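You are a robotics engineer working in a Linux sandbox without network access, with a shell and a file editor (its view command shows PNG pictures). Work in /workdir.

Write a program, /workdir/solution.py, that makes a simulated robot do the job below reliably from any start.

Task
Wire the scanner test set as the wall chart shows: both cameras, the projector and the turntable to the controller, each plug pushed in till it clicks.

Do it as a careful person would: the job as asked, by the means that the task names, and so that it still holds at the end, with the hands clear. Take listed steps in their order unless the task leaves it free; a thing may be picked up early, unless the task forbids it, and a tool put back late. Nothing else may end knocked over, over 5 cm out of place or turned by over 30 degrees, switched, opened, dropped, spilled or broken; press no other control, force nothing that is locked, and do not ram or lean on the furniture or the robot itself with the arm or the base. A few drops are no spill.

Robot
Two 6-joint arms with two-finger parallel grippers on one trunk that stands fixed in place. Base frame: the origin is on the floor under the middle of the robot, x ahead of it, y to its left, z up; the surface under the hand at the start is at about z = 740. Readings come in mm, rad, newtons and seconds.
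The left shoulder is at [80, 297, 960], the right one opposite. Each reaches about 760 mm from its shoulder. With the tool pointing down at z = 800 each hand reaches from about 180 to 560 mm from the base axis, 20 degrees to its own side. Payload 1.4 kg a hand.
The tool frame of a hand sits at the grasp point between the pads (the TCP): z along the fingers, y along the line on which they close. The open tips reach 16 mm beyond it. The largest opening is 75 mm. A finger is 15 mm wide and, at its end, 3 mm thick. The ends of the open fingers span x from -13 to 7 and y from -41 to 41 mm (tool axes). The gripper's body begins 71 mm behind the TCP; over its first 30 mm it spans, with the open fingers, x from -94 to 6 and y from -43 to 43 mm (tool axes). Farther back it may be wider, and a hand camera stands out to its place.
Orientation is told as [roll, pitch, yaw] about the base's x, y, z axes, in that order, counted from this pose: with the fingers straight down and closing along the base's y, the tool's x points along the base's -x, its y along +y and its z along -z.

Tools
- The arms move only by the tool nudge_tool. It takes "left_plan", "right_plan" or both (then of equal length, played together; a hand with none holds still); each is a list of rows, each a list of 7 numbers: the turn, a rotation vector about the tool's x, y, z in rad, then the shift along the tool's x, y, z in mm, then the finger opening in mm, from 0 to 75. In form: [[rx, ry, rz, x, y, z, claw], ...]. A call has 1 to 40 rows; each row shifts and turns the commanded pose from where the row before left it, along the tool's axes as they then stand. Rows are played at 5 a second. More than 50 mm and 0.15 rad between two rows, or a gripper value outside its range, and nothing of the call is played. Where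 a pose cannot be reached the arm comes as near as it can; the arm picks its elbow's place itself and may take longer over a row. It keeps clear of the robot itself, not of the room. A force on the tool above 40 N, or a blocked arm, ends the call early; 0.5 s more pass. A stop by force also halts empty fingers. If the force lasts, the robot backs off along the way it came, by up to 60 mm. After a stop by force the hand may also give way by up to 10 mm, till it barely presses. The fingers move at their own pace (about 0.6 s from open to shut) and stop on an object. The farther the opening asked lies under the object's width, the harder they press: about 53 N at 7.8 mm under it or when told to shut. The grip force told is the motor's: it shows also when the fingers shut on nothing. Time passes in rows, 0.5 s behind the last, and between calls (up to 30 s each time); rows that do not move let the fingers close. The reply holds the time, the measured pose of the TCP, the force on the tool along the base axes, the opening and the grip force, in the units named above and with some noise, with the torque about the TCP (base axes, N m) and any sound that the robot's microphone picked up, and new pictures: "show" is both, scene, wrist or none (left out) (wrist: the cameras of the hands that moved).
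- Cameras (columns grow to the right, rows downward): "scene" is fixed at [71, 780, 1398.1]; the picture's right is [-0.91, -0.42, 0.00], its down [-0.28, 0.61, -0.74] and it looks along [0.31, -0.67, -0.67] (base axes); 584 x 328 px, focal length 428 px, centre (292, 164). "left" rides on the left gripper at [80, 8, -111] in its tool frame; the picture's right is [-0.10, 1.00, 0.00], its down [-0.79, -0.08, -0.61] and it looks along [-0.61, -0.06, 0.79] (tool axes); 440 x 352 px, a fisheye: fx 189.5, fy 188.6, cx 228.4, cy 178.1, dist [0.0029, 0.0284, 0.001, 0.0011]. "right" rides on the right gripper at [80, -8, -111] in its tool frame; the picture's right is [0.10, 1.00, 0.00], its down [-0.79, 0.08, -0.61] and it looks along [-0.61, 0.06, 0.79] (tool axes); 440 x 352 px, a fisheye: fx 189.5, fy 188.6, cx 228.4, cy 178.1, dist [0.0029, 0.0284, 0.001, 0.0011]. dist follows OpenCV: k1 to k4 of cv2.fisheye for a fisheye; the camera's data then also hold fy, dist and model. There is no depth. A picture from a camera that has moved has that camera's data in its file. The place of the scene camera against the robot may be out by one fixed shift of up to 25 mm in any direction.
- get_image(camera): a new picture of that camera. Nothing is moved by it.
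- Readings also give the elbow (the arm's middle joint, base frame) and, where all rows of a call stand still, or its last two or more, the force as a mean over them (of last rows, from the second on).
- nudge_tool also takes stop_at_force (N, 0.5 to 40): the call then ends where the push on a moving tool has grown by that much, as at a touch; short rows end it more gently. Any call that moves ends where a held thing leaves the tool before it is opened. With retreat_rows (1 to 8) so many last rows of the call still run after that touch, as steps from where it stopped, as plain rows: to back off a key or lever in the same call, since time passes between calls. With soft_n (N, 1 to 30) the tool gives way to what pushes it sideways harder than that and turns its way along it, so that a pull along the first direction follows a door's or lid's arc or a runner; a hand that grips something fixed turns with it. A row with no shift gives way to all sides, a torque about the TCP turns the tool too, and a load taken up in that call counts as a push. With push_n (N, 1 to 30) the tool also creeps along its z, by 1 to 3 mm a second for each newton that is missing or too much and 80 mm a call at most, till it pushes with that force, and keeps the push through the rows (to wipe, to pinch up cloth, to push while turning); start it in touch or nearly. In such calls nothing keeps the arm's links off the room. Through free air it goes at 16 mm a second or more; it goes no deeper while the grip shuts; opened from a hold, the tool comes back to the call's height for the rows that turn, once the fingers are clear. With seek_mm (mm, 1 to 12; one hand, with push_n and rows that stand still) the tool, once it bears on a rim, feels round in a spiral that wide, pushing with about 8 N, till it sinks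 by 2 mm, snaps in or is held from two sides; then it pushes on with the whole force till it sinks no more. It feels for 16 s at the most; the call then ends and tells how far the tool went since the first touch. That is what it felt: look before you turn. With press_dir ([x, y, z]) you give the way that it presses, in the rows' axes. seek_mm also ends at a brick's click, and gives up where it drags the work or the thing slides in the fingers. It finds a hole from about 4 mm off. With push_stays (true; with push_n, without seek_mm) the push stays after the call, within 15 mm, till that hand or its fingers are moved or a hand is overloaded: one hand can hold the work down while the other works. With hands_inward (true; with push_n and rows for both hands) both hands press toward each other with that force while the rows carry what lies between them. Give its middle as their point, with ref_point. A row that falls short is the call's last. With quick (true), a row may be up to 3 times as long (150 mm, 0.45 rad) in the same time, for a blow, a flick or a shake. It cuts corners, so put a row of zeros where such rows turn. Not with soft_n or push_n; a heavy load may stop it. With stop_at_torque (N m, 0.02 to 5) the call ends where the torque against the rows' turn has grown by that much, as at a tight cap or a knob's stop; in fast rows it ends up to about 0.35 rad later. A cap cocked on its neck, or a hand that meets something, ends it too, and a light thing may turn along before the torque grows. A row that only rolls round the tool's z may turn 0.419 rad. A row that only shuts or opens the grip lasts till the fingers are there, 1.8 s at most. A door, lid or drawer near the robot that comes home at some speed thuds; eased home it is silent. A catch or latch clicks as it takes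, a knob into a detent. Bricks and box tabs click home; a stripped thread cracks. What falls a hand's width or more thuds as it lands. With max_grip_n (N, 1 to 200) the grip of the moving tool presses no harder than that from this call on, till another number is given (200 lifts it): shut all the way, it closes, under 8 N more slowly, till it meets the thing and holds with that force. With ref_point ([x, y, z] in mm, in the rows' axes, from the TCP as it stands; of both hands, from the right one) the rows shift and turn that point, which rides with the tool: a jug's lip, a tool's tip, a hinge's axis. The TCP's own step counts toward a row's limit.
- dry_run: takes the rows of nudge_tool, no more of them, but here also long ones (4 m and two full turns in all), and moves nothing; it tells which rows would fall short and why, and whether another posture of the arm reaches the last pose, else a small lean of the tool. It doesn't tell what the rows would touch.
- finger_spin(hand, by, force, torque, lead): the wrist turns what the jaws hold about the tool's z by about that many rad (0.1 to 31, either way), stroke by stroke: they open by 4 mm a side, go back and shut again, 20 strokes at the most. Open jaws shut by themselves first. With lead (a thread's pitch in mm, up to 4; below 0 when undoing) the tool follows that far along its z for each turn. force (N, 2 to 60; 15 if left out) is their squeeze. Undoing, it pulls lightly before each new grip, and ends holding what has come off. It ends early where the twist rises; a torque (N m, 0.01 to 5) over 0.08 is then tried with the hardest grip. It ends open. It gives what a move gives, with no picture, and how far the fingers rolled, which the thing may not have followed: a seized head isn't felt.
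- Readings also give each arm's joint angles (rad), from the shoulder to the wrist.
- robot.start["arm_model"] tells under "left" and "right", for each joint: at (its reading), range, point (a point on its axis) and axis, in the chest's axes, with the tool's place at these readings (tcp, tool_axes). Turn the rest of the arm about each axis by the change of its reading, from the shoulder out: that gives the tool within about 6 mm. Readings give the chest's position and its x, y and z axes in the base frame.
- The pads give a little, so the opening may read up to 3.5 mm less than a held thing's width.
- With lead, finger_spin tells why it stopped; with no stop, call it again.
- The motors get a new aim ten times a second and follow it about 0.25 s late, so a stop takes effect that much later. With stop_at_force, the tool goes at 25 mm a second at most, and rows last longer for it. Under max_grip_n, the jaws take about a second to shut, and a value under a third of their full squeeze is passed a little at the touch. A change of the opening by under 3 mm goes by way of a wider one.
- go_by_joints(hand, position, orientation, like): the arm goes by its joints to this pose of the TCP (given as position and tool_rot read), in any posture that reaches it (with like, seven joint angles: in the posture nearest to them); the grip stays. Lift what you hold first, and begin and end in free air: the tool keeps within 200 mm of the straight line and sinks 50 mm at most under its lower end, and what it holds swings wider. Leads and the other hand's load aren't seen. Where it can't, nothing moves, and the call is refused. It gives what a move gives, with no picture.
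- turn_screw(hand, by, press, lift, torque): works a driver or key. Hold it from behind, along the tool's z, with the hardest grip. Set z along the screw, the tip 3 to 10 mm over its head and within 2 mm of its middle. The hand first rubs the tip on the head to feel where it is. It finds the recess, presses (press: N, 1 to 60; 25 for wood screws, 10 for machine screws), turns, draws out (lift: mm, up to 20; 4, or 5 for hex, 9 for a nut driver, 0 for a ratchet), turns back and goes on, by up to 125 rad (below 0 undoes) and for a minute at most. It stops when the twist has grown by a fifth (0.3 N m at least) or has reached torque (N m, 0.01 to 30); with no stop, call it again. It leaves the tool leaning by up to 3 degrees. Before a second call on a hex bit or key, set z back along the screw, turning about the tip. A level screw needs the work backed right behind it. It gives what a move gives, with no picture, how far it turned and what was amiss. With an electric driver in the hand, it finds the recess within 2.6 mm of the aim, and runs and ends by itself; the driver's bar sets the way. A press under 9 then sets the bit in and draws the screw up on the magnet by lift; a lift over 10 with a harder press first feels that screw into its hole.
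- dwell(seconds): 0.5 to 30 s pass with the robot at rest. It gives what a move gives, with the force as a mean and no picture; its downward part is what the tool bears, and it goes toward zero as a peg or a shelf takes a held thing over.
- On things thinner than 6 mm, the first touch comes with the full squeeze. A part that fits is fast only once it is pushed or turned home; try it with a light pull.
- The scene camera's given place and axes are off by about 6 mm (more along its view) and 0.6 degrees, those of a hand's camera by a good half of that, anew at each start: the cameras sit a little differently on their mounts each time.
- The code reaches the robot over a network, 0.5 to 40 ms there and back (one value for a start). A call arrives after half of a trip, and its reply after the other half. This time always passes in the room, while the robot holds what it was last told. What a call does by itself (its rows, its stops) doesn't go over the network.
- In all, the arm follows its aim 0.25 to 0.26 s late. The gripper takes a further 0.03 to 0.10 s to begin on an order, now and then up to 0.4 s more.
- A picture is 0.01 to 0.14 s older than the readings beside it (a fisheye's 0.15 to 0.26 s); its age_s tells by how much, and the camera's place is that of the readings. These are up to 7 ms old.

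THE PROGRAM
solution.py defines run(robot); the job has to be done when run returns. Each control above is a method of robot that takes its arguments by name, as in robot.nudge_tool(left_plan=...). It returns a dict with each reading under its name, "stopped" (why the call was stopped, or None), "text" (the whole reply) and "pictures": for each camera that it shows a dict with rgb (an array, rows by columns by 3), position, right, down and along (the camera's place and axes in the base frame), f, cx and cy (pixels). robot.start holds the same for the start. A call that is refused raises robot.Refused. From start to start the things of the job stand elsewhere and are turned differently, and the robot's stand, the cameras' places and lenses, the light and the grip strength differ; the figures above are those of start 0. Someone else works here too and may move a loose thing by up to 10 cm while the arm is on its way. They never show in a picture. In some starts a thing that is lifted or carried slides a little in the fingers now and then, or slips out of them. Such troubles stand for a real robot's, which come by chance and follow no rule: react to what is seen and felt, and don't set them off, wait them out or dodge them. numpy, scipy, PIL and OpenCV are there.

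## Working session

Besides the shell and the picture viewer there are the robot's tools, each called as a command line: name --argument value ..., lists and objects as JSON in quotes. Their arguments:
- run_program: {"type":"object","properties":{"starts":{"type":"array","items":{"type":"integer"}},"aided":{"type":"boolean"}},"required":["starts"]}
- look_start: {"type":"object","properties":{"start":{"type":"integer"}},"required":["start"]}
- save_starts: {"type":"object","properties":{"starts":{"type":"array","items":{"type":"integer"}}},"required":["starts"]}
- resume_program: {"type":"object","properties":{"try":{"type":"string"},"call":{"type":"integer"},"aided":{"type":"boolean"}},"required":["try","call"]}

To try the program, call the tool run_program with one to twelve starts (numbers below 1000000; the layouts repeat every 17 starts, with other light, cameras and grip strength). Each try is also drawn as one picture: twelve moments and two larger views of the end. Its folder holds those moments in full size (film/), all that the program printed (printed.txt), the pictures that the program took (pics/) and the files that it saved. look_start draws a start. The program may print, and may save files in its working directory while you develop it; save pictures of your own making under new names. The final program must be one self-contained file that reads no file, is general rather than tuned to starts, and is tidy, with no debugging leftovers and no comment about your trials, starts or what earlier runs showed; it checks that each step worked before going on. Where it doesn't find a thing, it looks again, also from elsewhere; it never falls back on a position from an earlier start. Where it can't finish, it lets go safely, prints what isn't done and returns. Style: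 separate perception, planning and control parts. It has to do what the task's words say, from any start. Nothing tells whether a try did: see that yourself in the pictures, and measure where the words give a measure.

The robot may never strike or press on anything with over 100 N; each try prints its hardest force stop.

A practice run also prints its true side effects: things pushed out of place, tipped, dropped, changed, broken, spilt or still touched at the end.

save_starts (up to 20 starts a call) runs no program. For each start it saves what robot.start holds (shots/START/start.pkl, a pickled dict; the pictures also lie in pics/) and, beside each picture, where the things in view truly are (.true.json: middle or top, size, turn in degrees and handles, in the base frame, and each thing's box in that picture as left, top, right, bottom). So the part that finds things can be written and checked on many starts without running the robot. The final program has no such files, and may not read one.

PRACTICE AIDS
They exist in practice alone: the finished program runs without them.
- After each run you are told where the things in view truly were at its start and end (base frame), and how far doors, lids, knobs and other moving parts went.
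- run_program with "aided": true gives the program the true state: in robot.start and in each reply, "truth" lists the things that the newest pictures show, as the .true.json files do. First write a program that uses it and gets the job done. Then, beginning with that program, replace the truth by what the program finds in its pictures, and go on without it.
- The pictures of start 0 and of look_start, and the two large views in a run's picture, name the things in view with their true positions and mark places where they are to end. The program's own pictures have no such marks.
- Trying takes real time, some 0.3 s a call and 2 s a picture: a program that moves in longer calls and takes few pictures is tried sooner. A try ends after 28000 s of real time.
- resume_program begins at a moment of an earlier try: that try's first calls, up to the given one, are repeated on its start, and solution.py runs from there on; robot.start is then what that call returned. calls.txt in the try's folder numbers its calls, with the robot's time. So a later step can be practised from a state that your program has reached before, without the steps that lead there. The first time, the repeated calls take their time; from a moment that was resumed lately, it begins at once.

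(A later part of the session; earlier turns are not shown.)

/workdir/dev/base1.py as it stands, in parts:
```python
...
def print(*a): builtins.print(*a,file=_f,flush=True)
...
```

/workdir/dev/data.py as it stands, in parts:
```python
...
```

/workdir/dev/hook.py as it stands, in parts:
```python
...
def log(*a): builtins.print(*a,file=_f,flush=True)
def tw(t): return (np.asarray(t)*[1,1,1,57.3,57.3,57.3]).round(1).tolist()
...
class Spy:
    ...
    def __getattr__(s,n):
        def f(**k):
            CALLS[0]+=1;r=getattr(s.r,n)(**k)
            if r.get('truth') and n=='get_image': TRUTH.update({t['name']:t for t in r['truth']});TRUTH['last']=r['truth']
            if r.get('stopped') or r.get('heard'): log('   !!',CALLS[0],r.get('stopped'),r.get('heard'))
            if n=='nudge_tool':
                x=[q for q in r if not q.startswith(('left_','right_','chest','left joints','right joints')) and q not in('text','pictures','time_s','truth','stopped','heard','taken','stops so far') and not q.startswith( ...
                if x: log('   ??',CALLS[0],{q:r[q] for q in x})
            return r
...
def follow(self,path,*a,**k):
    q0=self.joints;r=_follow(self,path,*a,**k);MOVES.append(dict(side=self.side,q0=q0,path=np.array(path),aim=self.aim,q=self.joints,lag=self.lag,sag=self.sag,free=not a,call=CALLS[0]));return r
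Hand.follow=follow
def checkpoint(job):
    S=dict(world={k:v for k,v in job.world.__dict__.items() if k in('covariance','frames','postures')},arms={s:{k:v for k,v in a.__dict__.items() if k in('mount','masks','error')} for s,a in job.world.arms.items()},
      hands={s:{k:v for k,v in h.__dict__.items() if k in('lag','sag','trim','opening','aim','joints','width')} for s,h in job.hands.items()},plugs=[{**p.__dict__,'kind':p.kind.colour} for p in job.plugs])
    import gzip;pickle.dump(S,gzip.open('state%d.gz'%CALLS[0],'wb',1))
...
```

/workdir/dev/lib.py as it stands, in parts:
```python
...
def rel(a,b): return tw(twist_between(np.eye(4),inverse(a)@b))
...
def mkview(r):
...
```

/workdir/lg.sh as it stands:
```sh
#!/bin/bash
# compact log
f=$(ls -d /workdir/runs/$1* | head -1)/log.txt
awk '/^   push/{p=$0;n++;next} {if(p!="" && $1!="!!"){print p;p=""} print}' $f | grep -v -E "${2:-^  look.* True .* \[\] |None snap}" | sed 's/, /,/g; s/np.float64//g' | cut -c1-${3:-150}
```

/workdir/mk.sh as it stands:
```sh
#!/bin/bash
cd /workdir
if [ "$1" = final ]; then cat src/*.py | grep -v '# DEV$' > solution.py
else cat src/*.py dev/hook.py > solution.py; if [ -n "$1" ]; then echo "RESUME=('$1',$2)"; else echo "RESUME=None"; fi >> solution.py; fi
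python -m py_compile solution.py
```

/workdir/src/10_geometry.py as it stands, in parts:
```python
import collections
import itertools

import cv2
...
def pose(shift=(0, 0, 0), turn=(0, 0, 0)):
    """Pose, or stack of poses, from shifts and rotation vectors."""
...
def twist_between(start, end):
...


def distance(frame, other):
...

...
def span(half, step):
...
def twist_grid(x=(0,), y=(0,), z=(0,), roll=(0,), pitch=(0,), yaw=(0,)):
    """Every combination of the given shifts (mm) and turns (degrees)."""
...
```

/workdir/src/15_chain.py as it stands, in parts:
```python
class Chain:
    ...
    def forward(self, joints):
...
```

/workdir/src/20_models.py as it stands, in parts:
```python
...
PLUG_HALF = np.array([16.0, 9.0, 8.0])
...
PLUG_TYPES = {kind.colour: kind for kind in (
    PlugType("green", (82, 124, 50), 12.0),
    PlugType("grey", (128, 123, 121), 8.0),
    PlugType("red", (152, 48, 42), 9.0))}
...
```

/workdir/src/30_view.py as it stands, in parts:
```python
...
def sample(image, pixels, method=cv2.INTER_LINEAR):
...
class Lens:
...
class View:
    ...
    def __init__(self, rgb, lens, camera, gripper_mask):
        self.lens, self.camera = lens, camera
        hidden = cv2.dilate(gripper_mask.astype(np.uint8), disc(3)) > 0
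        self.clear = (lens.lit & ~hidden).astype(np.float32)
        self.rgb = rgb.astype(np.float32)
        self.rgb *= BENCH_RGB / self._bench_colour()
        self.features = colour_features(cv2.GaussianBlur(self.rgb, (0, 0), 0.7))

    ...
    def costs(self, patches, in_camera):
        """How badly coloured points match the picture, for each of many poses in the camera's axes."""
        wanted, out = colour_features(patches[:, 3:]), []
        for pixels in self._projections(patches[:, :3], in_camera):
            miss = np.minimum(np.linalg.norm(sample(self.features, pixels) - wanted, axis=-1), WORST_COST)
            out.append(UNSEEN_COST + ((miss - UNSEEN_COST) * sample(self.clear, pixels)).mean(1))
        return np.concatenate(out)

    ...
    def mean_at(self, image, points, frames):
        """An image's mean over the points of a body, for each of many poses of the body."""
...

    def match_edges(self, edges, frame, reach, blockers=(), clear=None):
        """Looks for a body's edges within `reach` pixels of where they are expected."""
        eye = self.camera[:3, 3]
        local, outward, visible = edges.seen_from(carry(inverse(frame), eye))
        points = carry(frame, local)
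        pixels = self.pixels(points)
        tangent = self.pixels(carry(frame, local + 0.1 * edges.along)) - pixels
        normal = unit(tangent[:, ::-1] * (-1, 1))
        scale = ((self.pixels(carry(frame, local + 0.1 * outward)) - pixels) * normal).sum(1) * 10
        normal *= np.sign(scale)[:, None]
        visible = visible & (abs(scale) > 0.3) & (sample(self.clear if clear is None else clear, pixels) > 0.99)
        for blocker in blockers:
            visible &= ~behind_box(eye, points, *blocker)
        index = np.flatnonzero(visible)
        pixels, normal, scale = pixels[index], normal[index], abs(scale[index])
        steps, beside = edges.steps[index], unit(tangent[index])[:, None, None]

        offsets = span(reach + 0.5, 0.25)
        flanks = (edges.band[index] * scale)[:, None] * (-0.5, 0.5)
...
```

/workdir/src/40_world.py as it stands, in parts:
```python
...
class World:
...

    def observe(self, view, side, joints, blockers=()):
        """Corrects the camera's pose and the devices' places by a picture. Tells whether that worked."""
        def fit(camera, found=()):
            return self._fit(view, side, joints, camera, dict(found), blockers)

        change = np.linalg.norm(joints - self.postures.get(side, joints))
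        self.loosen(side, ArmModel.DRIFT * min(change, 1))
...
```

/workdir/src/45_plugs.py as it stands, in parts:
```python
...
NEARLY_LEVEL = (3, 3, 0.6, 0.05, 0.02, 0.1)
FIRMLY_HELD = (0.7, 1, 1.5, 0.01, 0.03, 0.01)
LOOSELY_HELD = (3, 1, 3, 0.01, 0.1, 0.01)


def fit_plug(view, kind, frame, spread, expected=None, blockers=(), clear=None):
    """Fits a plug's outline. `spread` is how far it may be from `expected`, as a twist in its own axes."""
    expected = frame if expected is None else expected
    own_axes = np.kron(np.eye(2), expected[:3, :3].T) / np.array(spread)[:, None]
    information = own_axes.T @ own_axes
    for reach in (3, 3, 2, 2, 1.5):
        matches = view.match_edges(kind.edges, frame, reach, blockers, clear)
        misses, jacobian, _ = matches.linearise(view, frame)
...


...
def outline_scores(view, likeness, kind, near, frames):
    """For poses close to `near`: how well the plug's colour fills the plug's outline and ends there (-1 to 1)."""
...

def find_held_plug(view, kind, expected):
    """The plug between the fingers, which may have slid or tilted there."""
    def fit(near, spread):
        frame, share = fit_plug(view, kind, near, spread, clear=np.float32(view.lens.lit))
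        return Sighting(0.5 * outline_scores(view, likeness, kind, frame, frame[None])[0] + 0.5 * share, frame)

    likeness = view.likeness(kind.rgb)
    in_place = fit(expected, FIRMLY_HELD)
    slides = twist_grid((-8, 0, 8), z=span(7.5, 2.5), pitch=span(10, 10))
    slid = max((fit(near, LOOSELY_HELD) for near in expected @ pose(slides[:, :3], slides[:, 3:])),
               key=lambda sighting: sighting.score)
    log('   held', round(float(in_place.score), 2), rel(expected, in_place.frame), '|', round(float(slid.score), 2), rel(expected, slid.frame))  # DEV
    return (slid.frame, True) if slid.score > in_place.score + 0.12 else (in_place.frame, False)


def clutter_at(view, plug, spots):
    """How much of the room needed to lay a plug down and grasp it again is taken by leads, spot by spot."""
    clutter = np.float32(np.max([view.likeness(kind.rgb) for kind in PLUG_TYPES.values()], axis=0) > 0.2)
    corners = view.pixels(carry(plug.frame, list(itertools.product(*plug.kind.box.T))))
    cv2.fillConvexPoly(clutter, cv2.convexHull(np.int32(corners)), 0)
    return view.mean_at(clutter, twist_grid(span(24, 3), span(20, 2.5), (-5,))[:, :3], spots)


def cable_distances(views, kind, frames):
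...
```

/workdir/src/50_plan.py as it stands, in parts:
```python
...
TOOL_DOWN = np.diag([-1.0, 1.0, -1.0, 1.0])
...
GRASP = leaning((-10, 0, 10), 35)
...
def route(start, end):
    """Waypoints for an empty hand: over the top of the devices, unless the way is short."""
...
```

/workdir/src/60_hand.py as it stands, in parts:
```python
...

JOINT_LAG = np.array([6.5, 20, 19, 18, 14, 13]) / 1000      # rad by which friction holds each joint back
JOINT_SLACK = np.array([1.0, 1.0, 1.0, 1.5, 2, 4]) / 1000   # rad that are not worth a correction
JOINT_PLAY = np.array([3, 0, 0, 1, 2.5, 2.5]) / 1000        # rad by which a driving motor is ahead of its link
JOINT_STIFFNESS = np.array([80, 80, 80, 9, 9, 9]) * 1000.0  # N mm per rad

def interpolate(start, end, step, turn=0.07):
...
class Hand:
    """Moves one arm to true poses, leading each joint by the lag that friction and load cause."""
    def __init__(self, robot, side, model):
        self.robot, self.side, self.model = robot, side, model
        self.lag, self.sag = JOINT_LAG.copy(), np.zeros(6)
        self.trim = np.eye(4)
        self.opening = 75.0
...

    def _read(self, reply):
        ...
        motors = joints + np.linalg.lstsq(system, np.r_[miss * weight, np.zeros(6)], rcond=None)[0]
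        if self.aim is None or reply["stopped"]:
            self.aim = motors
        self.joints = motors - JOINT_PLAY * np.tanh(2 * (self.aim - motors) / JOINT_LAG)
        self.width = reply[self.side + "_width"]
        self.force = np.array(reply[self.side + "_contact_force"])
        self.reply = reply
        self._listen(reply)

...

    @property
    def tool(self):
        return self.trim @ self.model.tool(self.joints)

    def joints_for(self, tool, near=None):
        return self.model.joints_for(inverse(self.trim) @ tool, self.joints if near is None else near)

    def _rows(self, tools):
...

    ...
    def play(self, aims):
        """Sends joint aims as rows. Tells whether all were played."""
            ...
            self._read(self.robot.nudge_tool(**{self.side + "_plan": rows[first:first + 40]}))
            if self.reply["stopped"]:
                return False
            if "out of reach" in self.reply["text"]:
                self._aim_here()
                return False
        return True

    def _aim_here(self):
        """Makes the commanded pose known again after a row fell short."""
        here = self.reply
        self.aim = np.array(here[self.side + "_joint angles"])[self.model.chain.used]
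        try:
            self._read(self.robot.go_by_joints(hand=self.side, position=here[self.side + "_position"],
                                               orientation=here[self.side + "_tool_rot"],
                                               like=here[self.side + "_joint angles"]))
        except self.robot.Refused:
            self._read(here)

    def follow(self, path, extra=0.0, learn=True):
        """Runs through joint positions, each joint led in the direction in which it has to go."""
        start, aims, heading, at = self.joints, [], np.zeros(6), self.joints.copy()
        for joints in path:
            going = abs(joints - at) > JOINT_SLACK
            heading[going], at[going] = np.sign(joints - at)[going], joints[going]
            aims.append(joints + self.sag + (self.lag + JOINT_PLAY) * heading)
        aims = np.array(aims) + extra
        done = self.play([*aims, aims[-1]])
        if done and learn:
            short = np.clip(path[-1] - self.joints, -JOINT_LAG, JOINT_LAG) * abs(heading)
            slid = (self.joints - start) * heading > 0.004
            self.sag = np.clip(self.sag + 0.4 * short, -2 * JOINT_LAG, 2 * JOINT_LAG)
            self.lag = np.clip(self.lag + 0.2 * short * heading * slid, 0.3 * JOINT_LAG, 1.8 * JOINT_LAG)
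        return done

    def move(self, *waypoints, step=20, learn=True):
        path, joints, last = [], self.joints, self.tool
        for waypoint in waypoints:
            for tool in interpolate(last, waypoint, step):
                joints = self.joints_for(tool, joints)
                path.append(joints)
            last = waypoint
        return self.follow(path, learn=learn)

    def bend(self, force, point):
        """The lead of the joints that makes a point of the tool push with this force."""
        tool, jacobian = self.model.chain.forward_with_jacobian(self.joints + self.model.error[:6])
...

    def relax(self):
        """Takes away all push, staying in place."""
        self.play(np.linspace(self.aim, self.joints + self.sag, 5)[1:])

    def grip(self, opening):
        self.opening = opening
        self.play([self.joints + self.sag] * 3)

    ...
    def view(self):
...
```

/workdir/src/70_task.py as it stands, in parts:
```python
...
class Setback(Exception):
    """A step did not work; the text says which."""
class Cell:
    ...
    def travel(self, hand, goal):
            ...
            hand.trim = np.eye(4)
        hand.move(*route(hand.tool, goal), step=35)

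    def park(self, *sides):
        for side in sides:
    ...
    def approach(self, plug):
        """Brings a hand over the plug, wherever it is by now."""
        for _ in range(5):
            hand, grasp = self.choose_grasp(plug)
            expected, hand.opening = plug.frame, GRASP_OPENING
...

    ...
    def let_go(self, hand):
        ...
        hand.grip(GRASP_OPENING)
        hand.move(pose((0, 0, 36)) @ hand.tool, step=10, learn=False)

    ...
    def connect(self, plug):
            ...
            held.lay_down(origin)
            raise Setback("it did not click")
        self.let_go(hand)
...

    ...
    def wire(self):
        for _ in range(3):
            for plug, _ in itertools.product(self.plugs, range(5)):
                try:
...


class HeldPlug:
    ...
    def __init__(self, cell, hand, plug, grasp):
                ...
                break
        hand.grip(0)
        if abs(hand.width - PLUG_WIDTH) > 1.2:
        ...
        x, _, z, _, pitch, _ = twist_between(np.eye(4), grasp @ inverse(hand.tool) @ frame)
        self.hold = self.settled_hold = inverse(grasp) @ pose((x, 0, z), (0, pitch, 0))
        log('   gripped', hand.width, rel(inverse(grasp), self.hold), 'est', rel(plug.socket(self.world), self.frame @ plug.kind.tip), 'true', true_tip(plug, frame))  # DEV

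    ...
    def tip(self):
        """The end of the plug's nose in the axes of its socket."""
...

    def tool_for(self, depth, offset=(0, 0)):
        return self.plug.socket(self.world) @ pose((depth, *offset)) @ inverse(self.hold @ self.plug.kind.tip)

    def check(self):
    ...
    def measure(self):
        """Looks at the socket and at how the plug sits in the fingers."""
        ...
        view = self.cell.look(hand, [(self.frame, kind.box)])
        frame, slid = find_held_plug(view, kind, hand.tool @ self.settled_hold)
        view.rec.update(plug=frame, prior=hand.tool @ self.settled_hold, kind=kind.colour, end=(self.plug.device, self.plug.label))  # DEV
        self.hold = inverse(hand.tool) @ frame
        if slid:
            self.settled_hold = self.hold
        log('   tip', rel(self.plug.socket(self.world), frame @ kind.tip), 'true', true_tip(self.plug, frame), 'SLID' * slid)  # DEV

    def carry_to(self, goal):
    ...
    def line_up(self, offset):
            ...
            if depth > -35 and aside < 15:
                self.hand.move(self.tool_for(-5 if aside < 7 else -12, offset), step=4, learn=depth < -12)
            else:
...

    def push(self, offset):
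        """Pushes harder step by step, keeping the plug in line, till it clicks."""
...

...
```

View /workdir/v/a.png

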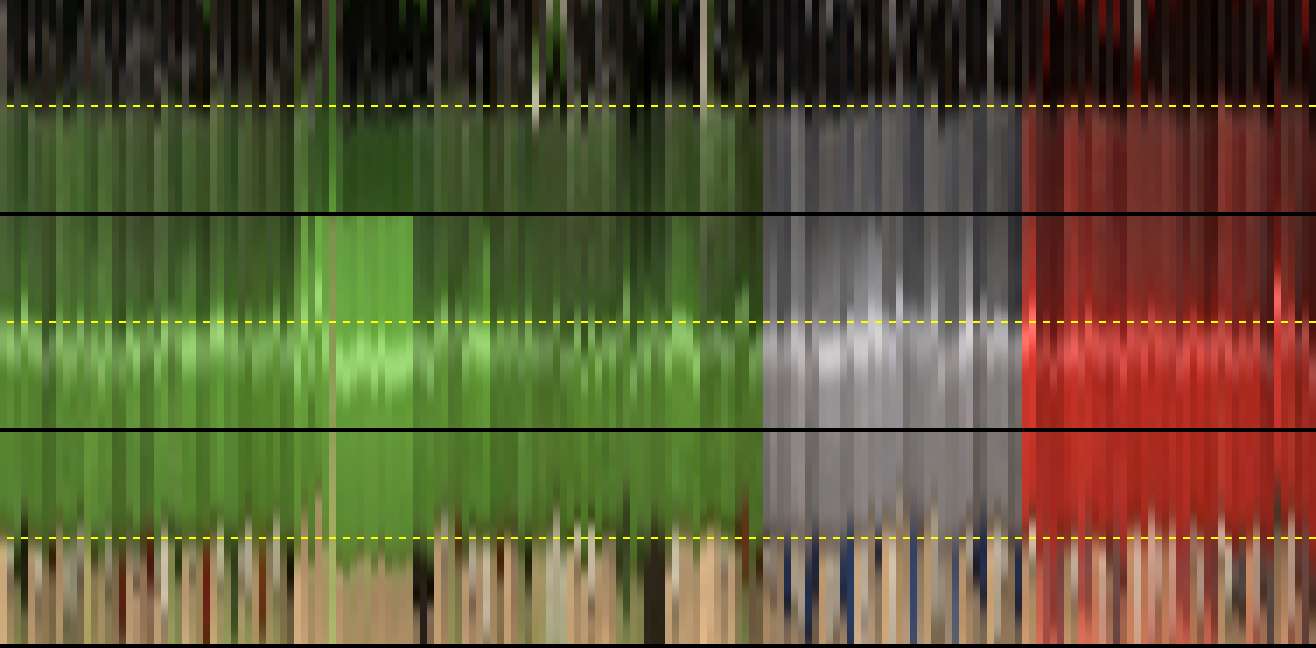

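```bash
cd /workdir && python - <<'E'
import re
p='src/45_plugs.py';s=open(p).read()
a=s.index('def find_held_plug');b=s.index('def clutter_at')
s=s[:a]+'''def find_held_plug(view, kind, expected):
    """The plug between the fingers, seen from behind; it may have slid or tilted there."""
    def contrast(columns, rows):
        slope = cv2.Sobel(np.sqrt(cv2.GaussianBlur(view.rgb, (0, 0), 0.6)), -1, columns, rows) / 8
        return np.log1p(4 * np.linalg.norm(slope, axis=-1))

    across = [(x, y, z) for x, z in HELD_CROSS_EDGES for y in (-7, -6, -5, -4, 4, 5, 6, 7)]
    upright = [(x, y, z) for y in (-HELD_HALF_WIDTH, HELD_HALF_WIDTH)
               for x, z in (*np.linspace((-15, -6), (-15, 6), 8), *np.linspace((-13, 7.3), (13, 7.3), 8))]
    likeness, rows, columns = view.likeness(kind.rgb), contrast(0, 1), contrast(1, 0)
    best = np.zeros(6)
    for grid in (twist_grid(span(12, 3), span(1, 1), span(9, 0.75), pitch=span(30, 2)),
                 twist_grid(span(3, 1), span(1, 0.25), span(1.6, 0.2), pitch=span(2, 0.5))):
        slides = best + grid
        frames = expected @ pose(slides[:, :3], slides[:, 3:])
        scores = (WA * view.mean_at(rows, across, frames) + WB * view.mean_at(columns, upright, frames)
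                  + WC * outline_scores(view, likeness, kind, expected, frames))
        doubt = np.minimum(((slides / FIRMLY_HELD) ** 2).sum(1), WE + ((slides / LOOSELY_HELD) ** 2).sum(1))
        best = slides[(scores - WD * doubt).argmax()]
    return expected @ pose(best[:3], best[3:])


'''+s[b:]
s=s.replace('''FIRMLY_HELD = (0.7, 1, 1.5, 0.01, 0.03, 0.01)
LOOSELY_HELD = (3, 1, 3, 0.01, 0.1, 0.01)
''','''FIRMLY_HELD = (0.7, 1, 2, 1, 0.008, 1)
LOOSELY_HELD = (3, 1, 4, 1, 0.25, 1)
HELD_CROSS_EDGES = ((15.5, 7.9), (15.5, 7.9), (-15.7, 7.7), (-15.6, -7.9))   # x, z; the front one counts twice
HELD_HALF_WIDTH = 9.0
WA, WB, WC, WD, WE = 1, 0.5, 1, 0.015, 10
''')
open(p,'w').write(s)
E
cat > dev/h5.py <<'E'
exec(open('/workdir/dev/lib.py').read())
D=pickle.load(open('/workdir/dev/held.pkl','rb'))
D=[r for r in D if not ('25:' in r['name'] and 46<int(r['name'].split(':')[1])<64)][::int(sys.argv[1])]
for r in D: L=Lens.__new__(Lens);L.__dict__=r['lens'];r['lens']=L;r['v']=mkview(r)
for arg in sys.argv[2:]:
  exec(arg);print(arg)
  for slip in (0,1):
    rng=np.random.default_rng(0);E=[]
    for r in D:
        k=PLUG_TYPES[r['kind']];p=r['true']@pose((rng.normal()*3,0,rng.normal()*2.5),(0,rng.uniform(-.3,.3),0)) if slip else r['prior']
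        E.append(rel(r['true']@k.tip,find_held_plug(r['v'],k,p)@k.tip))
    E=np.array(E)[:,[0,1,2,4]];print('  ',slip,np.median(E,0).round(1),E.std(0).round(1),abs(E).max(0),(abs(E[:,2])>2).sum(),(abs(E[:,3])>4.5).sum(),len(E))
E
time python dev/h5.py 2 pass WC=0.3
```

```text
pass
   0 [-0.1  0.3  0.1 -0.2] [2.1 0.9 4.5 6.5] [ 7.7  2.1 18.6 24.2] 10 12 88
   1 [-0.2  0.5  0.2 -0.6] [3.1 0.9 5.6 8.2] [10.1  2.  21.8 26.4] 19 23 88
WC=0.3
   0 [-0.1  0.3  0.1 -0.2] [2.2 0.8 4.3 6.3] [ 8.7  1.8 15.7 22.4] 11 12 88
   1 [-0.6  0.3  0.4 -0.5] [3.  0.8 6.6 9.1] [11.1  2.  21.4 25.9] 21 23 88
real	1m13.102s
user	1m12.404s
sys	0m0.764s
```

```bash
cd /workdir && python - <<'E'
p='src/45_plugs.py';s=open(p).read()
s=s.replace('''    likeness, rows, columns = view''','''    plain = [(x, y, PLUG_HALF[2]) for x in range(-8, 11, 2) for y in (-4, 4)]
    likeness, rows, columns = view''')
s=s.replace('''                  + WC * outline''','''                  - WF * view.mean_at(rows, plain, frames) + WC * outline''')
s=s.replace("WA, WB, WC, WD, WE = 1, 0.5, 1, 0.015, 10","WA, WB, WC, WD, WE, WF, WG = 1, 0.5, 1, 0.015, 10, 1, 1.5")
s=s.replace("np.log1p(4 * np.linalg.norm(slope, axis=-1))","np.tanh(WG * np.linalg.norm(slope, axis=-1))")
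open(p,'w').write(s)
E
(python dev/h5.py 2 pass 'WC=0.3;WD=.007' > /tmp/a &  python dev/h5.py 2 'WC=0.3;WD=.007;WG=3' 'WC=0.3;WD=.007;WF=2' > /tmp/b; wait); cat /tmp/a /tmp/b
```

```text
pass
   0 [ 0.2  0.4 -0.4  0.1] [1.3 1.  0.7 1.2] [5.4 2.4 2.  5.1] 0 3 88
   1 [ 0.2  0.2 -0.3 -0.2] [2.8 1.  1.4 2.9] [ 8.2  2.   8.  11.4] 8 15 88
WC=0.3;WD=.007
   0 [ 0.   0.2 -0.2  0.1] [1.4 0.9 0.7 1.4] [4.4 1.9 2.  6.3] 0 3 88
   1 [ 0.1  0.2 -0.1  0. ] [2.4 0.9 1.3 2.8] [ 7.1  2.   7.2 11.9] 6 12 88
WC=0.3;WD=.007;WG=3
   0 [ 0.1  0.3 -0.5  0.2] [1.3 1.  0.9 1.7] [ 3.8  2.7  5.  10.4] 3 3 88
   1 [-0.1  0.2 -0.9  0.9] [2.9 0.9 1.8 3.6] [ 8.2  2.  10.8 16.5] 16 13 88
WC=0.3;WD=.007;WF=2
   0 [-0.1  0.  -1.   0.5] [2.1 1.1 2.9 5.2] [ 8.3  2.9 18.8 24.4] 13 15 88
   1 [-0.4  0.2 -1.6  1.8] [3.5 1.  4.5 6.4] [13.4  2.  30.5 38.9] 31 20 88
```

```bash
cd /workdir && (python dev/h5.py 2 'WC=0.3;WD=.007;WG=.8' 'WC=0.3;WD=.004;WG=1.2;WF=.8' 'WC=0.3;WD=.005;WG=1;WB=1;WF=1;WE=6'> /tmp/a &  python dev/h5.py 2 'WC=0.1;WD=.005;WG=1' 'WC=0.3;WD=.005;WG=.6;WF=1.3' 'WC=0.3;WD=.005;WG=1;WF=1;HELD_HALF_WIDTH=8.7' > /tmp/b; wait); cat /tmp/a /tmp/b
```

```text
WC=0.3;WD=.007;WG=.8
   0 [ 0.1  0.2 -0.1 -0.1] [1.5 0.8 0.7 1.4] [6.4 1.9 2.7 6.3] 1 4 88
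   1 [-0.2  0.4  0.1 -0.2] [2.1 0.8 1.  2.1] [5.2 2.  3.  7.3] 5 9 88
WC=0.3;WD=.004;WG=1.2;WF=.8
   0 [ 0.2  0.2 -0.1  0. ] [1.5 0.9 0.7 1.5] [6.4 1.9 2.5 6.3] 1 4 88
   1 [ 0.2  0.2 -0.1 -0.2] [2.3 0.9 0.9 2.1] [5.9 2.  2.4 6.5] 3 11 88
WC=0.3;WD=.005;WG=1;WB=1;WF=1;WE=6
   0 [ 0.2  0.2 -0.2 -0.1] [1.7 0.8 0.8 1.5] [6.4 2.1 2.5 6.3] 1 5 88
   1 [ 0.4  0.3 -0.1 -0.2] [2.3 0.8 1.2 2.4] [ 7.   2.   7.  11.4] 6 12 88
WC=0.1;WD=.005;WG=1
   0 [ 0.2  0.2 -0.1 -0.1] [1.5 0.8 0.9 3.2] [ 6.4  1.8  4.9 27.4] 2 5 88
   1 [-0.2  0.2  0.  -0.2] [2.1 0.8 0.9 2.1] [5.2 1.8 2.6 7.3] 5 10 88
WC=0.3;WD=.005;WG=.6;WF=1.3
   0 [ 0.2  0.2  0.  -0.2] [1.6 0.9 0.7 1.5] [6.4 1.9 2.7 6.8] 1 5 88
   1 [-0.5  0.2  0.2 -0.3] [2.4 0.8 1.  2.1] [7.5 2.  2.7 7.3] 6 10 88
WC=0.3;WD=.005;WG=1;WF=1;HELD_HALF_WIDTH=8.7
   0 [-0.1  0.2  0.   0. ] [1.6 0.9 0.9 3.2] [ 6.4  2.1  4.9 27.4] 3 5 88
   1 [-0.9  0.3  0.3  0. ] [2.4 0.8 1.  2.1] [7.5 2.  3.  7.3] 6 8 88
```

```bash
cd /workdir && python - <<'E'
p='src/45_plugs.py';s=open(p).read()
s=s.replace('''        scores = (WA * view.mean_at(rows, across, frames) + WB * view.mean_at(columns, upright, frames)
                  - WF * view.mean_at(rows, plain, frames) + WC * outline_scores(view, likeness, kind, expected, frames))
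        doubt = np.minimum(((slides / FIRMLY_HELD) ** 2).sum(1), WE + ((slides / LOOSELY_HELD) ** 2).sum(1))
        best = slides[(scores - WD * doubt).argmax()]
''','''        scores = (view.mean_at(rows, across, frames) - 0.9 * view.mean_at(rows, plain, frames)
                  + 0.5 * view.mean_at(columns, upright, frames)
                  + 0.4 * outline_scores(view, likeness, kind, expected, frames))
        doubt = np.minimum(((slides / FIRMLY_HELD) ** 2).sum(1), 10 + ((slides / LOOSELY_HELD) ** 2).sum(1))
        best = slides[(scores - 0.006 * doubt).argmax()]
''')
s=s.replace("HELD_HALF_WIDTH = 9.0\nWA, WB, WC, WD, WE, WF, WG = 1, 0.5, 1, 0.015, 10, 1, 1.5\n","").replace("np.tanh(WG * ","np.tanh(").replace("(-HELD_HALF_WIDTH, HELD_HALF_WIDTH)","(-PLUG_HALF[1], PLUG_HALF[1])")
s=s.replace('''def fit_plug(view, kind, frame, spread, expected=None, blockers=(), clear=None):
    """Fits a plug's outline. `spread` is how far it may be from `expected`, as a twist in its own axes."""
    expected = frame if expected is None else expected
''','''def fit_plug(view, kind, expected, spread):
    """Fits a plug's outline. `spread` is how far it may be from `expected`, as a twist in its own axes."""
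    frame = expected
''').replace("view.match_edges(kind.edges, frame, reach, blockers, clear)","view.match_edges(kind.edges, frame, reach)")
open(p,'w').write(s)
p='src/30_view.py';s=open(p).read()
s=s.replace("blockers=(), clear=None):","blockers=()):").replace("sample(self.clear if clear is None else clear, pixels)","sample(self.clear, pixels)")
s=s.replace("        self.lens, self.camera = lens, camera\n","        self.lens, self.camera = lens, camera\n        self.placed = False     # whether the devices in the picture confirm that pose\n")
open(p,'w').write(s)

p='src/60_hand.py';s=open(p).read()
s=s.replace('''JOINT_LAG = np.array([6.5, 20, 19, 18, 14, 13]) / 1000      # rad by which friction holds each joint back
''','''# Against friction and load, a joint's aim has to be JOINT_SAG off its goal, and JOINT_LAG beyond it (rad).
JOINT_SAG = np.array([0, 7, -4, -1.5, 1.5, 0]) / 1000
JOINT_LAG = np.array([10, -7, 16, 18.5, 17.5, 16]) / 1000
SHOULDER_SAG, SHOULDER_LAG = -2.5e-5, 7.5e-5                # more of both for each mm of reach
''')
s=s.replace('''        self.lag, self.sag = JOINT_LAG.copy(), np.zeros(6)
''','')
s=s.replace("np.tanh(2 * (self.aim - motors) / JOINT_LAG)","np.tanh((self.aim - motors) / PLAY_LEAD)")
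s=s.replace('''JOINT_STIFFNESS =''','''PLAY_LEAD = np.array([3, 10, 10, 9, 7, 6.5]) / 1000         # rad of lead that take this play up
JOINT_STIFFNESS =''')
s=s.replace('''        self.force = np.array(reply[self.side + "_contact_force"])
''','''        self.force = np.array(reply[self.side + "_contact_force"])  # DEV
''')
a=s.index('            if "out of reach" in self.reply');b=s.index('    def bend(')
s=s[:a]+'''        return True

    def anchor(self):
        """Sends the aim as an absolute pose: rows are steps, and where they start is unsure after a stop."""
        chain, like = self.model.chain, np.zeros(7)
        tool, like[chain.used] = chain.forward(self.aim), self.aim
        angles = Rotation.from_matrix((tool @ TOOL_DOWN)[:3, :3]).as_euler("xyz")
        with contextlib.suppress(self.robot.Refused):
            self._read(self.robot.go_by_joints(hand=self.side, position=tool[:3, 3].tolist(),
                                               orientation=angles.tolist(), like=like.tolist()))

    def _led(self, joints, heading=0.0):
        """The aim that takes the joints there, going in these directions (1, -1, or 0 for staying)."""
        chain = self.model.chain
        reach = np.linalg.norm(chain.forward(joints)[:2, 3] - chain.points[0, :2]) * np.eye(6)[1]
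        return joints + JOINT_SAG + SHOULDER_SAG * reach + (JOINT_LAG + SHOULDER_LAG * reach) * heading

    def follow(self, path, extra=0.0):
        """Runs through joint positions, each joint led in the direction in which it has to go."""
        aims, heading, at = [], np.zeros(6), self.joints.copy()
        for joints in path:
            going = abs(joints - at) > JOINT_SLACK
            heading[going], at[going] = np.sign(joints - at)[going], joints[going]
            aims.append(self._led(joints, heading) + extra)
        return self.play([*aims, aims[-1]])

    def move(self, *waypoints, step=20):
        """Goes through poses in straight lines, at most `step` mm a row, and slows down at the end."""
        path, last = [self.joints], self.tool
        for waypoint in waypoints:
            for tool in interpolate(last, waypoint, step):
                path.append(self.joints_for(tool, path[-1]))
            last = waypoint
        return self.follow([*path[1:-1], 0.3 * path[-2] + 0.7 * path[-1], path[-1]])

    def settle(self, goal, tolerance):
        """Closes in on a pose nearby, to a tolerance along the base axes; a joint that fell short is led more."""
        extra = 0.0
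        for _ in range(3):
            if (abs(twist_between(self.tool, goal)[:3]) < tolerance).all():
                return
            joints = self.joints_for(goal)
            miss = joints - self.joints
            short = miss * (self.aim - self._led(self.joints)) > 0
            extra = np.clip(extra + 0.8 * miss, -0.015, 0.015) * short
            self.follow([joints], extra)

'''+s[b:]
s=s.replace('''            if self.reply["stopped"]:
                return False
''','''            if self.cut_short:
                return False
''')
s=s.replace('''        if self.aim is None or reply["stopped"]:
''','''        self.cut_short = bool(reply["stopped"]) or "out of reach" in reply["text"]
        if self.aim is None or self.cut_short:
''')
s=s.replace("self.joints + self.sag, 5)","self._led(self.joints), 5)").replace("[self.joints + self.sag] * 3","[self._led(self.joints)] * 3")
open(p,'w').write(s)
p='src/10_geometry.py';s=open(p).read();s=s.replace("import collections\n","import collections\nimport contextlib\n");open(p,'w').write(s)

p='src/70_task.py';s=open(p).read()
s=s.replace(", learn=False","").replace(", learn=depth < -12","")
s=s.replace('''        hand.move(*route(hand.tool, goal), step=35)
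''','''        hand.move(*route(hand.tool, goal), step=35)
        hand.anchor()
''')
a=s.index('        for _ in range(3):\n            hand.move(frame @ grasp');b=s.index('        hand.grip(0)')
s=s[:a]+'''        hand.move(frame @ grasp, step=5)
        log('   down', rel(frame @ pose(grasp[:3, 3]), hand.tool)[:3], hand.force)  # DEV
        hand.settle(frame @ grasp, (2.5, 2.5, 1.5))
'''+s[b:]
s=s.replace("settled_hold","first_hold")
s=s.replace("frame, slid = find_held_plug(","frame = find_held_plug(").replace('''        if slid:
            self.first_hold = self.hold
''','').replace("'SLID' * slid)","'SLID' * self.has_slid)")
s=s.replace('''    def tool_for(self, depth''','''    @property
    def has_slid(self):
        """Whether the plug sits so askew or so far back that the fingers would keep it from going home."""
        slide = twist_between(np.eye(4), GRASP @ self.hold)
        return slide[0] < -6.5 or not -0.12 < slide[4] < 0.2

    def tool_for(self, depth''')
a=s.index('        for _ in range(5):\n            depth, aside');b=s.index('    def push(')
s=s[:a]+'''        for _ in range(6):
            depth, aside = self.tip[0], np.linalg.norm(self.tip[1:] - offset)
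            if depth > -9 and aside < 4:
                return True
            if depth > -35 and aside < 15:
                goal = self.tool_for(-5 if aside < 7 else -12, offset)
                self.hand.move(goal, step=4)
                log('   near', (self.tip - (0, *offset)).round(1))  # DEV
                self.hand.settle(goal, (3, 1.5, 1.5))
            else:
                self.carry_to(self.tool_for(-20) @ self.hold)
            self.measure()
            if self.has_slid:
                break
        return False

'''+s[b:]
s=s.replace('''            hand.move(self.tool_for(-1, offset), step=3)
''','''            hand.move(self.tool_for(-1, offset), step=3)
        log('   touch', (self.tip - (0, *offset)).round(1))  # DEV
''')
s=s.replace('''            hand.move(self.tool_for(-14, offset), step=4)
''','''            hand.move(self.tool_for(-16, offset), step=4)
            self.check()
            hand.anchor()
''')
s=s.replace('raise Setback("it did not click")','raise Setback("it slid in the fingers" if held.has_slid else "it did not go in")')
open(p,'w').write(s)

p='dev/hook.py';s=open(p).read()
s=s.replace("lag=self.lag,sag=self.sag,","").replace("'lag','sag',","")
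s=s.replace('''            CALLS[0]+=1;r=getattr(s.r,n)(**k)
''','''            CALLS[0]+=1
            try: r=getattr(s.r,n)(**k)
            except s.Refused as e: log('   !! refused',CALLS[0],n,e);raise
''')
s=s.replace('''            if n=='nudge_tool':
''','''            if n in('nudge_tool','go_by_joints'):
                x=[l for l in r['text'].split('\\n') if l.strip() and l.split(':')[0] not in r]
                if x: log('   ?? text',CALLS[0],x)
''')
s=s.replace("def checkpoint(job):","""_anchor=Hand.anchor
def anchor(self):
    t=self.tool;_anchor(self)
    if distance(t,self.tool)>2.5: log('   anchor moved',CALLS[0],tw(twist_between(t,self.tool)))
Hand.anchor=anchor
def checkpoint(job):""")
open(p,'w').write(s)
E
./mk.sh; cat > st.sh <<'E'
#!/bin/bash
for d in /workdir/runs/$1_*; do f=$d/log.txt; echo "${d##*/}" $(grep -c '^   push 1 ' $f) pushes $(grep -c SLID $f) slid $(grep -c 'False' $f) unplaced $(tail -1 $f); grep -E '!!|\?\?|anchor|SETBACK|Error' $f | grep -v 'None snap' | sed 's/the commanded pose.*//; s/, /,/g' | cut -c1-170; done
python - $1 <<'P'
import re,glob,sys,numpy as np
np.set_printoptions(suppress=True)
T=''.join(open(f).read() for f in glob.glob(f'/workdir/runs/{sys.argv[1]}_*/log.txt'))
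for k in('down','near','touch',r'gripped \S+'):
    a=np.array([[float(x) for x in re.split('[, ]+',m.strip())][:3] for m in re.findall('   '+k+r' \[(.*?)\]',T)])
    if len(a): print(k[:7],len(a),a.mean(0).round(1),a.std(0).round(1),a.min(0),a.max(0))
P
E
chmod +x st.sh; ./st.sh 014 | tail -2
```

```text
down 94 [ 0.6 -0.4  1.4] [2.4 1.9 1.9] [-5.8 -5.6 -1.9] [ 8.4  3.2 10.3]
gripped 58 [-1.8  0.  -1.5] [2.  0.  1.1] [-6.9  0.  -7.5] [5.2 0.  0.2]
```

run_program --starts '[31,25,20,21]' --aided true

```text
start 31: the program ran to its end; ended at 391 s after 345 calls; force stops 0; side effects: none; picture: runs/016_start31/film.png
truly, at the start (base frame, mm): green data lead middle [256.0, 202.0, 741.0]; green data plug middle [324.0, 23.0, 748.0], turned -99.0 degrees; green data plug middle [381.0, 349.0, 748.0], turned -100.0 degrees; grey trigger lead middle [367.0, 150.0, 744.0]; grey trigger plug middle [450.0, 106.0, 748.0], turned -71.0 degrees; grey trigger plug middle [406.0, 235.0, 748.0], turned -71.0 degrees; red drive lead middle [343.0, -152.0, 744.0]; red drive plug middle [389.0, -71.0, 748.0], turned -77.0 degrees; red drive plug middle [420.0, -204.0, 748.0], turned -77.0 degrees; green data lead middle [326.0, -133.0, 743.0]; green data plug middle [457.0, 9.0, 748.0], turned -103.0 degrees; green data plug middle [386.0, -316.0, 748.0], turned -102.0 degrees; small turntable middle [572.0, -186.0, 787.0], turned -92.0 degrees; fringe projector middle [574.0, 223.0, 795.0], turned -92.0 degrees; scan controller middle [569.0, 23.0, 784.0], turned -85.0 degrees; black camera middle [579.0, -340.0, 795.0], turned -90.0 degrees
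truly, at the end (base frame, mm): green data lead middle [411.0, 211.0, 758.0]; green data plug middle [496.0, 44.0, 780.0], turned -85.0 degrees; green data plug middle [508.0, 381.0, 780.0], turned -90.0 degrees; grey trigger lead middle [430.0, 162.0, 772.0]; grey trigger plug middle [489.0, 100.0, 779.0], turned -85.0 degrees; grey trigger plug middle [501.0, 225.0, 779.0], turned -91.0 degrees; red drive lead middle [435.0, -126.0, 773.0]; red drive plug middle [504.0, -67.0, 780.0], turned -86.0 degrees; red drive plug middle [500.0, -184.0, 780.0], turned -91.0 degrees; green data lead middle [406.0, -181.0, 758.0]; green data plug middle [501.0, -11.0, 780.0], turned -85.0 degrees; green data plug middle [508.0, -341.0, 780.0], turned -89.0 degrees; red camera middle [579.0, 381.0, 795.0], turned -90.0 degrees; black camera middle [579.0, -340.0, 795.0], turned -90.0 degrees; fringe projector middle [574.0, 223.0, 795.0], turned -92.0 degrees; small turntable middle [572.0, -186.0, 787.0], turned -92.0 degrees
green plug for CAM B on the black camera: it slid in the fingers
All eight plugs are home.

start 25: the program ran to its end; ended at 354 s after 317 calls; force stops 0; side effects: none; picture: runs/016_start25/film.png
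truly, at the start (base frame, mm): green data lead middle [288.0, 277.0, 743.0]; green data plug middle [358.0, 97.0, 748.0], turned -100.0 degrees; green data plug middle [411.0, 426.0, 748.0], turned -99.0 degrees; grey trigger lead middle [397.0, 144.0, 744.0]; grey trigger plug middle [466.0, 81.0, 748.0], turned -86.0 degrees; grey trigger plug middle [456.0, 217.0, 748.0], turned -86.0 degrees; red drive lead middle [391.0, -132.0, 744.0]; red drive plug middle [438.0, -52.0, 748.0], turned -77.0 degrees; red drive plug middle [467.0, -185.0, 748.0], turned -77.0 degrees; green data lead middle [350.0, -152.0, 743.0]; green data plug middle [445.0, 15.0, 748.0], turned -89.0 degrees; green data plug middle [450.0, -317.0, 748.0], turned -89.0 degrees; fringe projector middle [570.0, 284.0, 795.0], turned -97.0 degrees; camera lens middle [390.0, -665.0, 765.0], turned -90.0 degrees; scan controller middle [572.0, 80.0, 784.0], turned -88.0 degrees; black camera middle [558.0, -280.0, 795.0], turned -91.0 degrees
truly, at the end (base frame, mm): green data lead middle [404.0, 265.0, 758.0]; green data plug middle [500.0, 105.0, 780.0], turned -88.0 degrees; green data plug middle [506.0, 436.0, 780.0], turned -83.0 degrees; grey trigger lead middle [433.0, 230.0, 775.0]; grey trigger plug middle [495.0, 161.0, 780.0], turned -89.0 degrees; grey trigger plug middle [498.0, 293.0, 780.0], turned -97.0 degrees; red drive lead middle [443.0, -81.0, 773.0]; red drive plug middle [503.0, -7.0, 779.0], turned -87.0 degrees; red drive plug middle [507.0, -150.0, 780.0], turned -90.0 degrees; green data lead middle [396.0, -115.0, 757.0]; green data plug middle [502.0, 49.0, 780.0], turned -87.0 degrees; green data plug middle [487.0, -279.0, 780.0], turned -91.0 degrees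; black camera middle [558.0, -280.0, 795.0], turned -91.0 degrees; fringe projector middle [570.0, 284.0, 795.0], turned -97.0 degrees; red camera middle [576.0, 445.0, 795.0], turned -82.0 degrees; camera lens middle [390.0, -665.0, 765.0], turned -90.0 degrees
green plug for CAM A on the red camera: it slid in the fingers
All eight plugs are home.

start 20: the program ran to its end; ended at 349 s after 320 calls; force stops 0; side effects: none; picture: runs/016_start20/film.png
truly, at the start (base frame, mm): green data lead middle [280.0, 108.0, 743.0]; green data plug middle [404.0, -40.0, 748.0], turned -81.0 degrees; green data plug middle [352.0, 288.0, 748.0], turned -81.0 degrees; grey trigger lead middle [297.0, 57.0, 744.0]; grey trigger plug middle [377.0, 9.0, 748.0], turned -73.0 degrees; grey trigger plug middle [340.0, 141.0, 748.0], turned -73.0 degrees; red drive lead middle [345.0, -250.0, 744.0]; red drive plug middle [418.0, -192.0, 748.0], turned -98.0 degrees; red drive plug middle [398.0, -326.0, 748.0], turned -98.0 degrees; green data lead middle [266.0, -307.0, 743.0]; green data plug middle [328.0, -125.0, 748.0], turned -78.0 degrees; green data plug middle [397.0, -450.0, 748.0], turned -78.0 degrees; fringe projector middle [513.0, 147.0, 795.0], turned -82.0 degrees; scan controller middle [529.0, -80.0, 784.0], turned -90.0 degrees; small turntable middle [513.0, -295.0, 787.0], turned -94.0 degrees; red camera middle [515.0, 290.0, 795.0], turned -73.0 degrees
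truly, at the end (base frame, mm): green data lead middle [348.0, 95.0, 758.0]; green data plug middle [458.0, -52.0, 780.0], turned -90.0 degrees; green data plug middle [448.0, 269.0, 780.0], turned -73.0 degrees; grey trigger lead middle [384.0, 64.0, 773.0]; grey trigger plug middle [457.0, 3.0, 780.0], turned -90.0 degrees; grey trigger plug middle [442.0, 136.0, 780.0], turned -82.0 degrees; red drive lead middle [384.0, -224.0, 774.0]; red drive plug middle [457.0, -164.0, 780.0], turned -90.0 degrees; red drive plug middle [441.0, -290.0, 780.0], turned -93.0 degrees; green data lead middle [346.0, -262.0, 758.0]; green data plug middle [458.0, -108.0, 780.0], turned -90.0 degrees; green data plug middle [440.0, -428.0, 780.0], turned -97.0 degrees; black camera middle [510.0, -436.0, 795.0], turned -97.0 degrees; small turntable middle [513.0, -295.0, 787.0], turned -94.0 degrees; red camera middle [515.0, 290.0, 795.0], turned -73.0 degrees; fringe projector middle [513.0, 147.0, 795.0], turned -82.0 degrees
All eight plugs are home.

start 21: the program ran to its end; ended at 377 s after 332 calls; force stops 0; side effects: none; picture: runs/016_start21/film.png
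truly, at the start (base frame, mm): green data lead middle [275.0, 293.0, 743.0]; green data plug middle [393.0, 141.0, 748.0], turned -83.0 degrees; green data plug middle [352.0, 470.0, 748.0], turned -83.0 degrees; grey trigger lead middle [317.0, 279.0, 744.0]; grey trigger plug middle [384.0, 215.0, 748.0], turned -87.0 degrees; grey trigger plug middle [377.0, 351.0, 748.0], turned -87.0 degrees; red drive lead middle [312.0, -71.0, 744.0]; red drive plug middle [363.0, 6.0, 748.0], turned -81.0 degrees; red drive plug middle [386.0, -128.0, 748.0], turned -80.0 degrees; green data lead middle [266.0, -79.0, 743.0]; green data plug middle [390.0, 68.0, 748.0], turned -100.0 degrees; green data plug middle [335.0, -259.0, 748.0], turned -100.0 degrees; fringe projector middle [510.0, 342.0, 795.0], turned -81.0 degrees; small turntable middle [522.0, -95.0, 787.0], turned -95.0 degrees; scan controller middle [529.0, 120.0, 784.0], turned -90.0 degrees; red camera middle [520.0, 492.0, 795.0], turned -86.0 degrees
truly, at the end (base frame, mm): green data lead middle [359.0, 315.0, 758.0]; green data plug middle [458.0, 148.0, 780.0], turned -90.0 degrees; green data plug middle [449.0, 488.0, 780.0], turned -86.0 degrees; grey trigger lead middle [381.0, 262.0, 774.0]; grey trigger plug middle [456.0, 203.0, 780.0], turned -88.0 degrees; grey trigger plug middle [437.0, 331.0, 780.0], turned -83.0 degrees; red drive lead middle [388.0, -24.0, 773.0]; red drive plug middle [457.0, 36.0, 780.0], turned -90.0 degrees; red drive plug middle [450.0, -89.0, 780.0], turned -95.0 degrees; green data lead middle [365.0, -82.0, 759.0]; green data plug middle [459.0, 92.0, 780.0], turned -90.0 degrees; green data plug middle [452.0, -245.0, 780.0], turned -81.0 degrees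; fringe projector middle [510.0, 342.0, 795.0], turned -81.0 degrees; red camera middle [520.0, 492.0, 795.0], turned -86.0 degrees; black camera middle [522.0, -234.0, 795.0], turned -81.0 degrees; camera lens middle [340.0, -615.0, 765.0], turned -90.0 degrees
All eight plugs are home.
```

```bash
cd /workdir; ./st.sh 016; grep -h -B3 SLID runs/016_*/log.txt | grep -v look | sed 's/, /,/g' | cut -c1-130; for r in 31 25 20 21; do ./lg.sh 016_start$r | grep -E '^   push' | awk '{printf "%s ", $2}'; echo; done; grep -h 'seated?' runs/016_*/log.txt runs/014_*/log.txt | sed 's/, /,/g' | awk '{print $(NF-1), $2, $3, $NF}' | sort -n | head -8
```

```text
016_start20 8 pushes 0 slid 0 unplaced real 496 cpu 18
016_start21 8 pushes 0 slid 0 unplaced real 520 cpu 18
   anchor moved 322 [2.1,-0.7,3.0,-0.1,-0.4,0.0]
016_start25 8 pushes 1 slid 0 unplaced real 507 cpu 18
   anchor moved 16 [-2.8,1.0,-3.2,0.2,0.6,-0.0]
   SETBACK it slid in the fingers
016_start31 8 pushes 1 slid 1 unplaced real 537 cpu 20
   SETBACK it slid in the fingers
   anchor moved 241 [-3.4,-1.6,-0.6,0.2,0.7,-0.0]
down 37 [-0.4  0.1  0.7] [1.8 1.2 1. ] [-3.8 -3.7 -0.7] [3.1 3.3 4.9]
near 32 [-6.  0. -1.] [0.9 0.9 0.9] [-8.3 -2.5 -3.3] [-4.3  1.5  0.9]
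touch 32 [-1.6 -0.1 -0.6] [1.1 1.1 0.8] [-4.8 -2.4 -2.3] [0.3 2.4 0.8]
gripped 37 [-0.3  0.  -0.5] [1.2 0.  0.6] [-2.3  0.  -2.2] [2.7 0.  0.6]
   gripped 17.4 [-1.3,0.0,-0.6,0.0,0.4,0.0] est [-83.6,-3.0,-32.0,-3.1,-0.4,-7.1] true [-83.1,-1.9,-32.5,0.1,1.0,-8.0]
   tip [-20.1,-0.0,-1.5,-0.1,-17.7,-0.0] true [-21.1,0.5,-1.4,-0.2,-13.0,-2.0] SLID
--
   gripped 17.0 [2.7,0.0,-0.4,0.0,-0.5,0.0] est [-106.6,24.5,-32.4,0.1,-0.6,-5.3] true [-108.5,23.5,-32.0,0.0,0.0,-3.0]
   tip [-21.2,2.0,1.6,-0.0,-13.0,0.4] true [-22.4,0.0,3.1,0.0,-14.0,0.0] SLID
12.5 11 11 11 14 11 14 11 
14 11 12.5 12.5 12.5 11 14 11 
12.5 12.5 11 11 12.5 11 11 12.5 
11 11 14 12.5 11 11 12.5 9 
0.55 CAM A [-0.9,0.5,0.6,-0.0,0.8,-0.3]
0.56 LIGHT controller [-1.0,0.0,-0.1,0.0,-0.5,-0.3]
0.58 LIGHT controller [-0.5,-0.2,0.1,-0.1,-0.2,0.0]
0.58 LIGHT controller [-0.7,-0.0,-0.0,-0.0,-0.0,-0.5]
0.6 LIGHT controller [-0.1,0.0,-0.0,0.0,-0.4,0.5]
0.6 LIGHT controller [-0.3,0.0,-0.0,-0.1,-0.5,-0.0]
0.6 LIGHT controller [-0.3,0.1,-0.1,0.0,-0.5,-0.3]
0.6 LIGHT controller [-0.5,-0.1,0.0,-0.1,-0.2,0.2]
```

```bash
cd /workdir && grep -B2 -A3 False runs/016_start31/log.txt | sed 's/, /,/g' | cut -c1-140; ./mk.sh; cp solution.py dev/sol_016.py; rm -rf dev/src_016; cp -r src dev/src_016; df -h . | tail -1
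```

```text
   seated? CAM A controller 0.86 [-1.1,0.1,-0.0,-0.3,-0.7,-0.2]
== green plug for CAM A on the red camera 374,341,-116 call 304
  look 60 l False [0.0,0.0,0.0,0.0,0.0,-0.0] 96 0.48 ['controller','projector'] 0.5s call 308
   locate 374,341,-116 [(0.8,'363,350,3')]
  look 61 l True [1.9,-0.7,0.9,-0.3,-0.8,0.0] 287 0.93 [] 0.1s call 312
   locate 363,350,3 [(0.9,'369,349,-0')]
/dev/vda        252G  2.6G   79G   4% /
```

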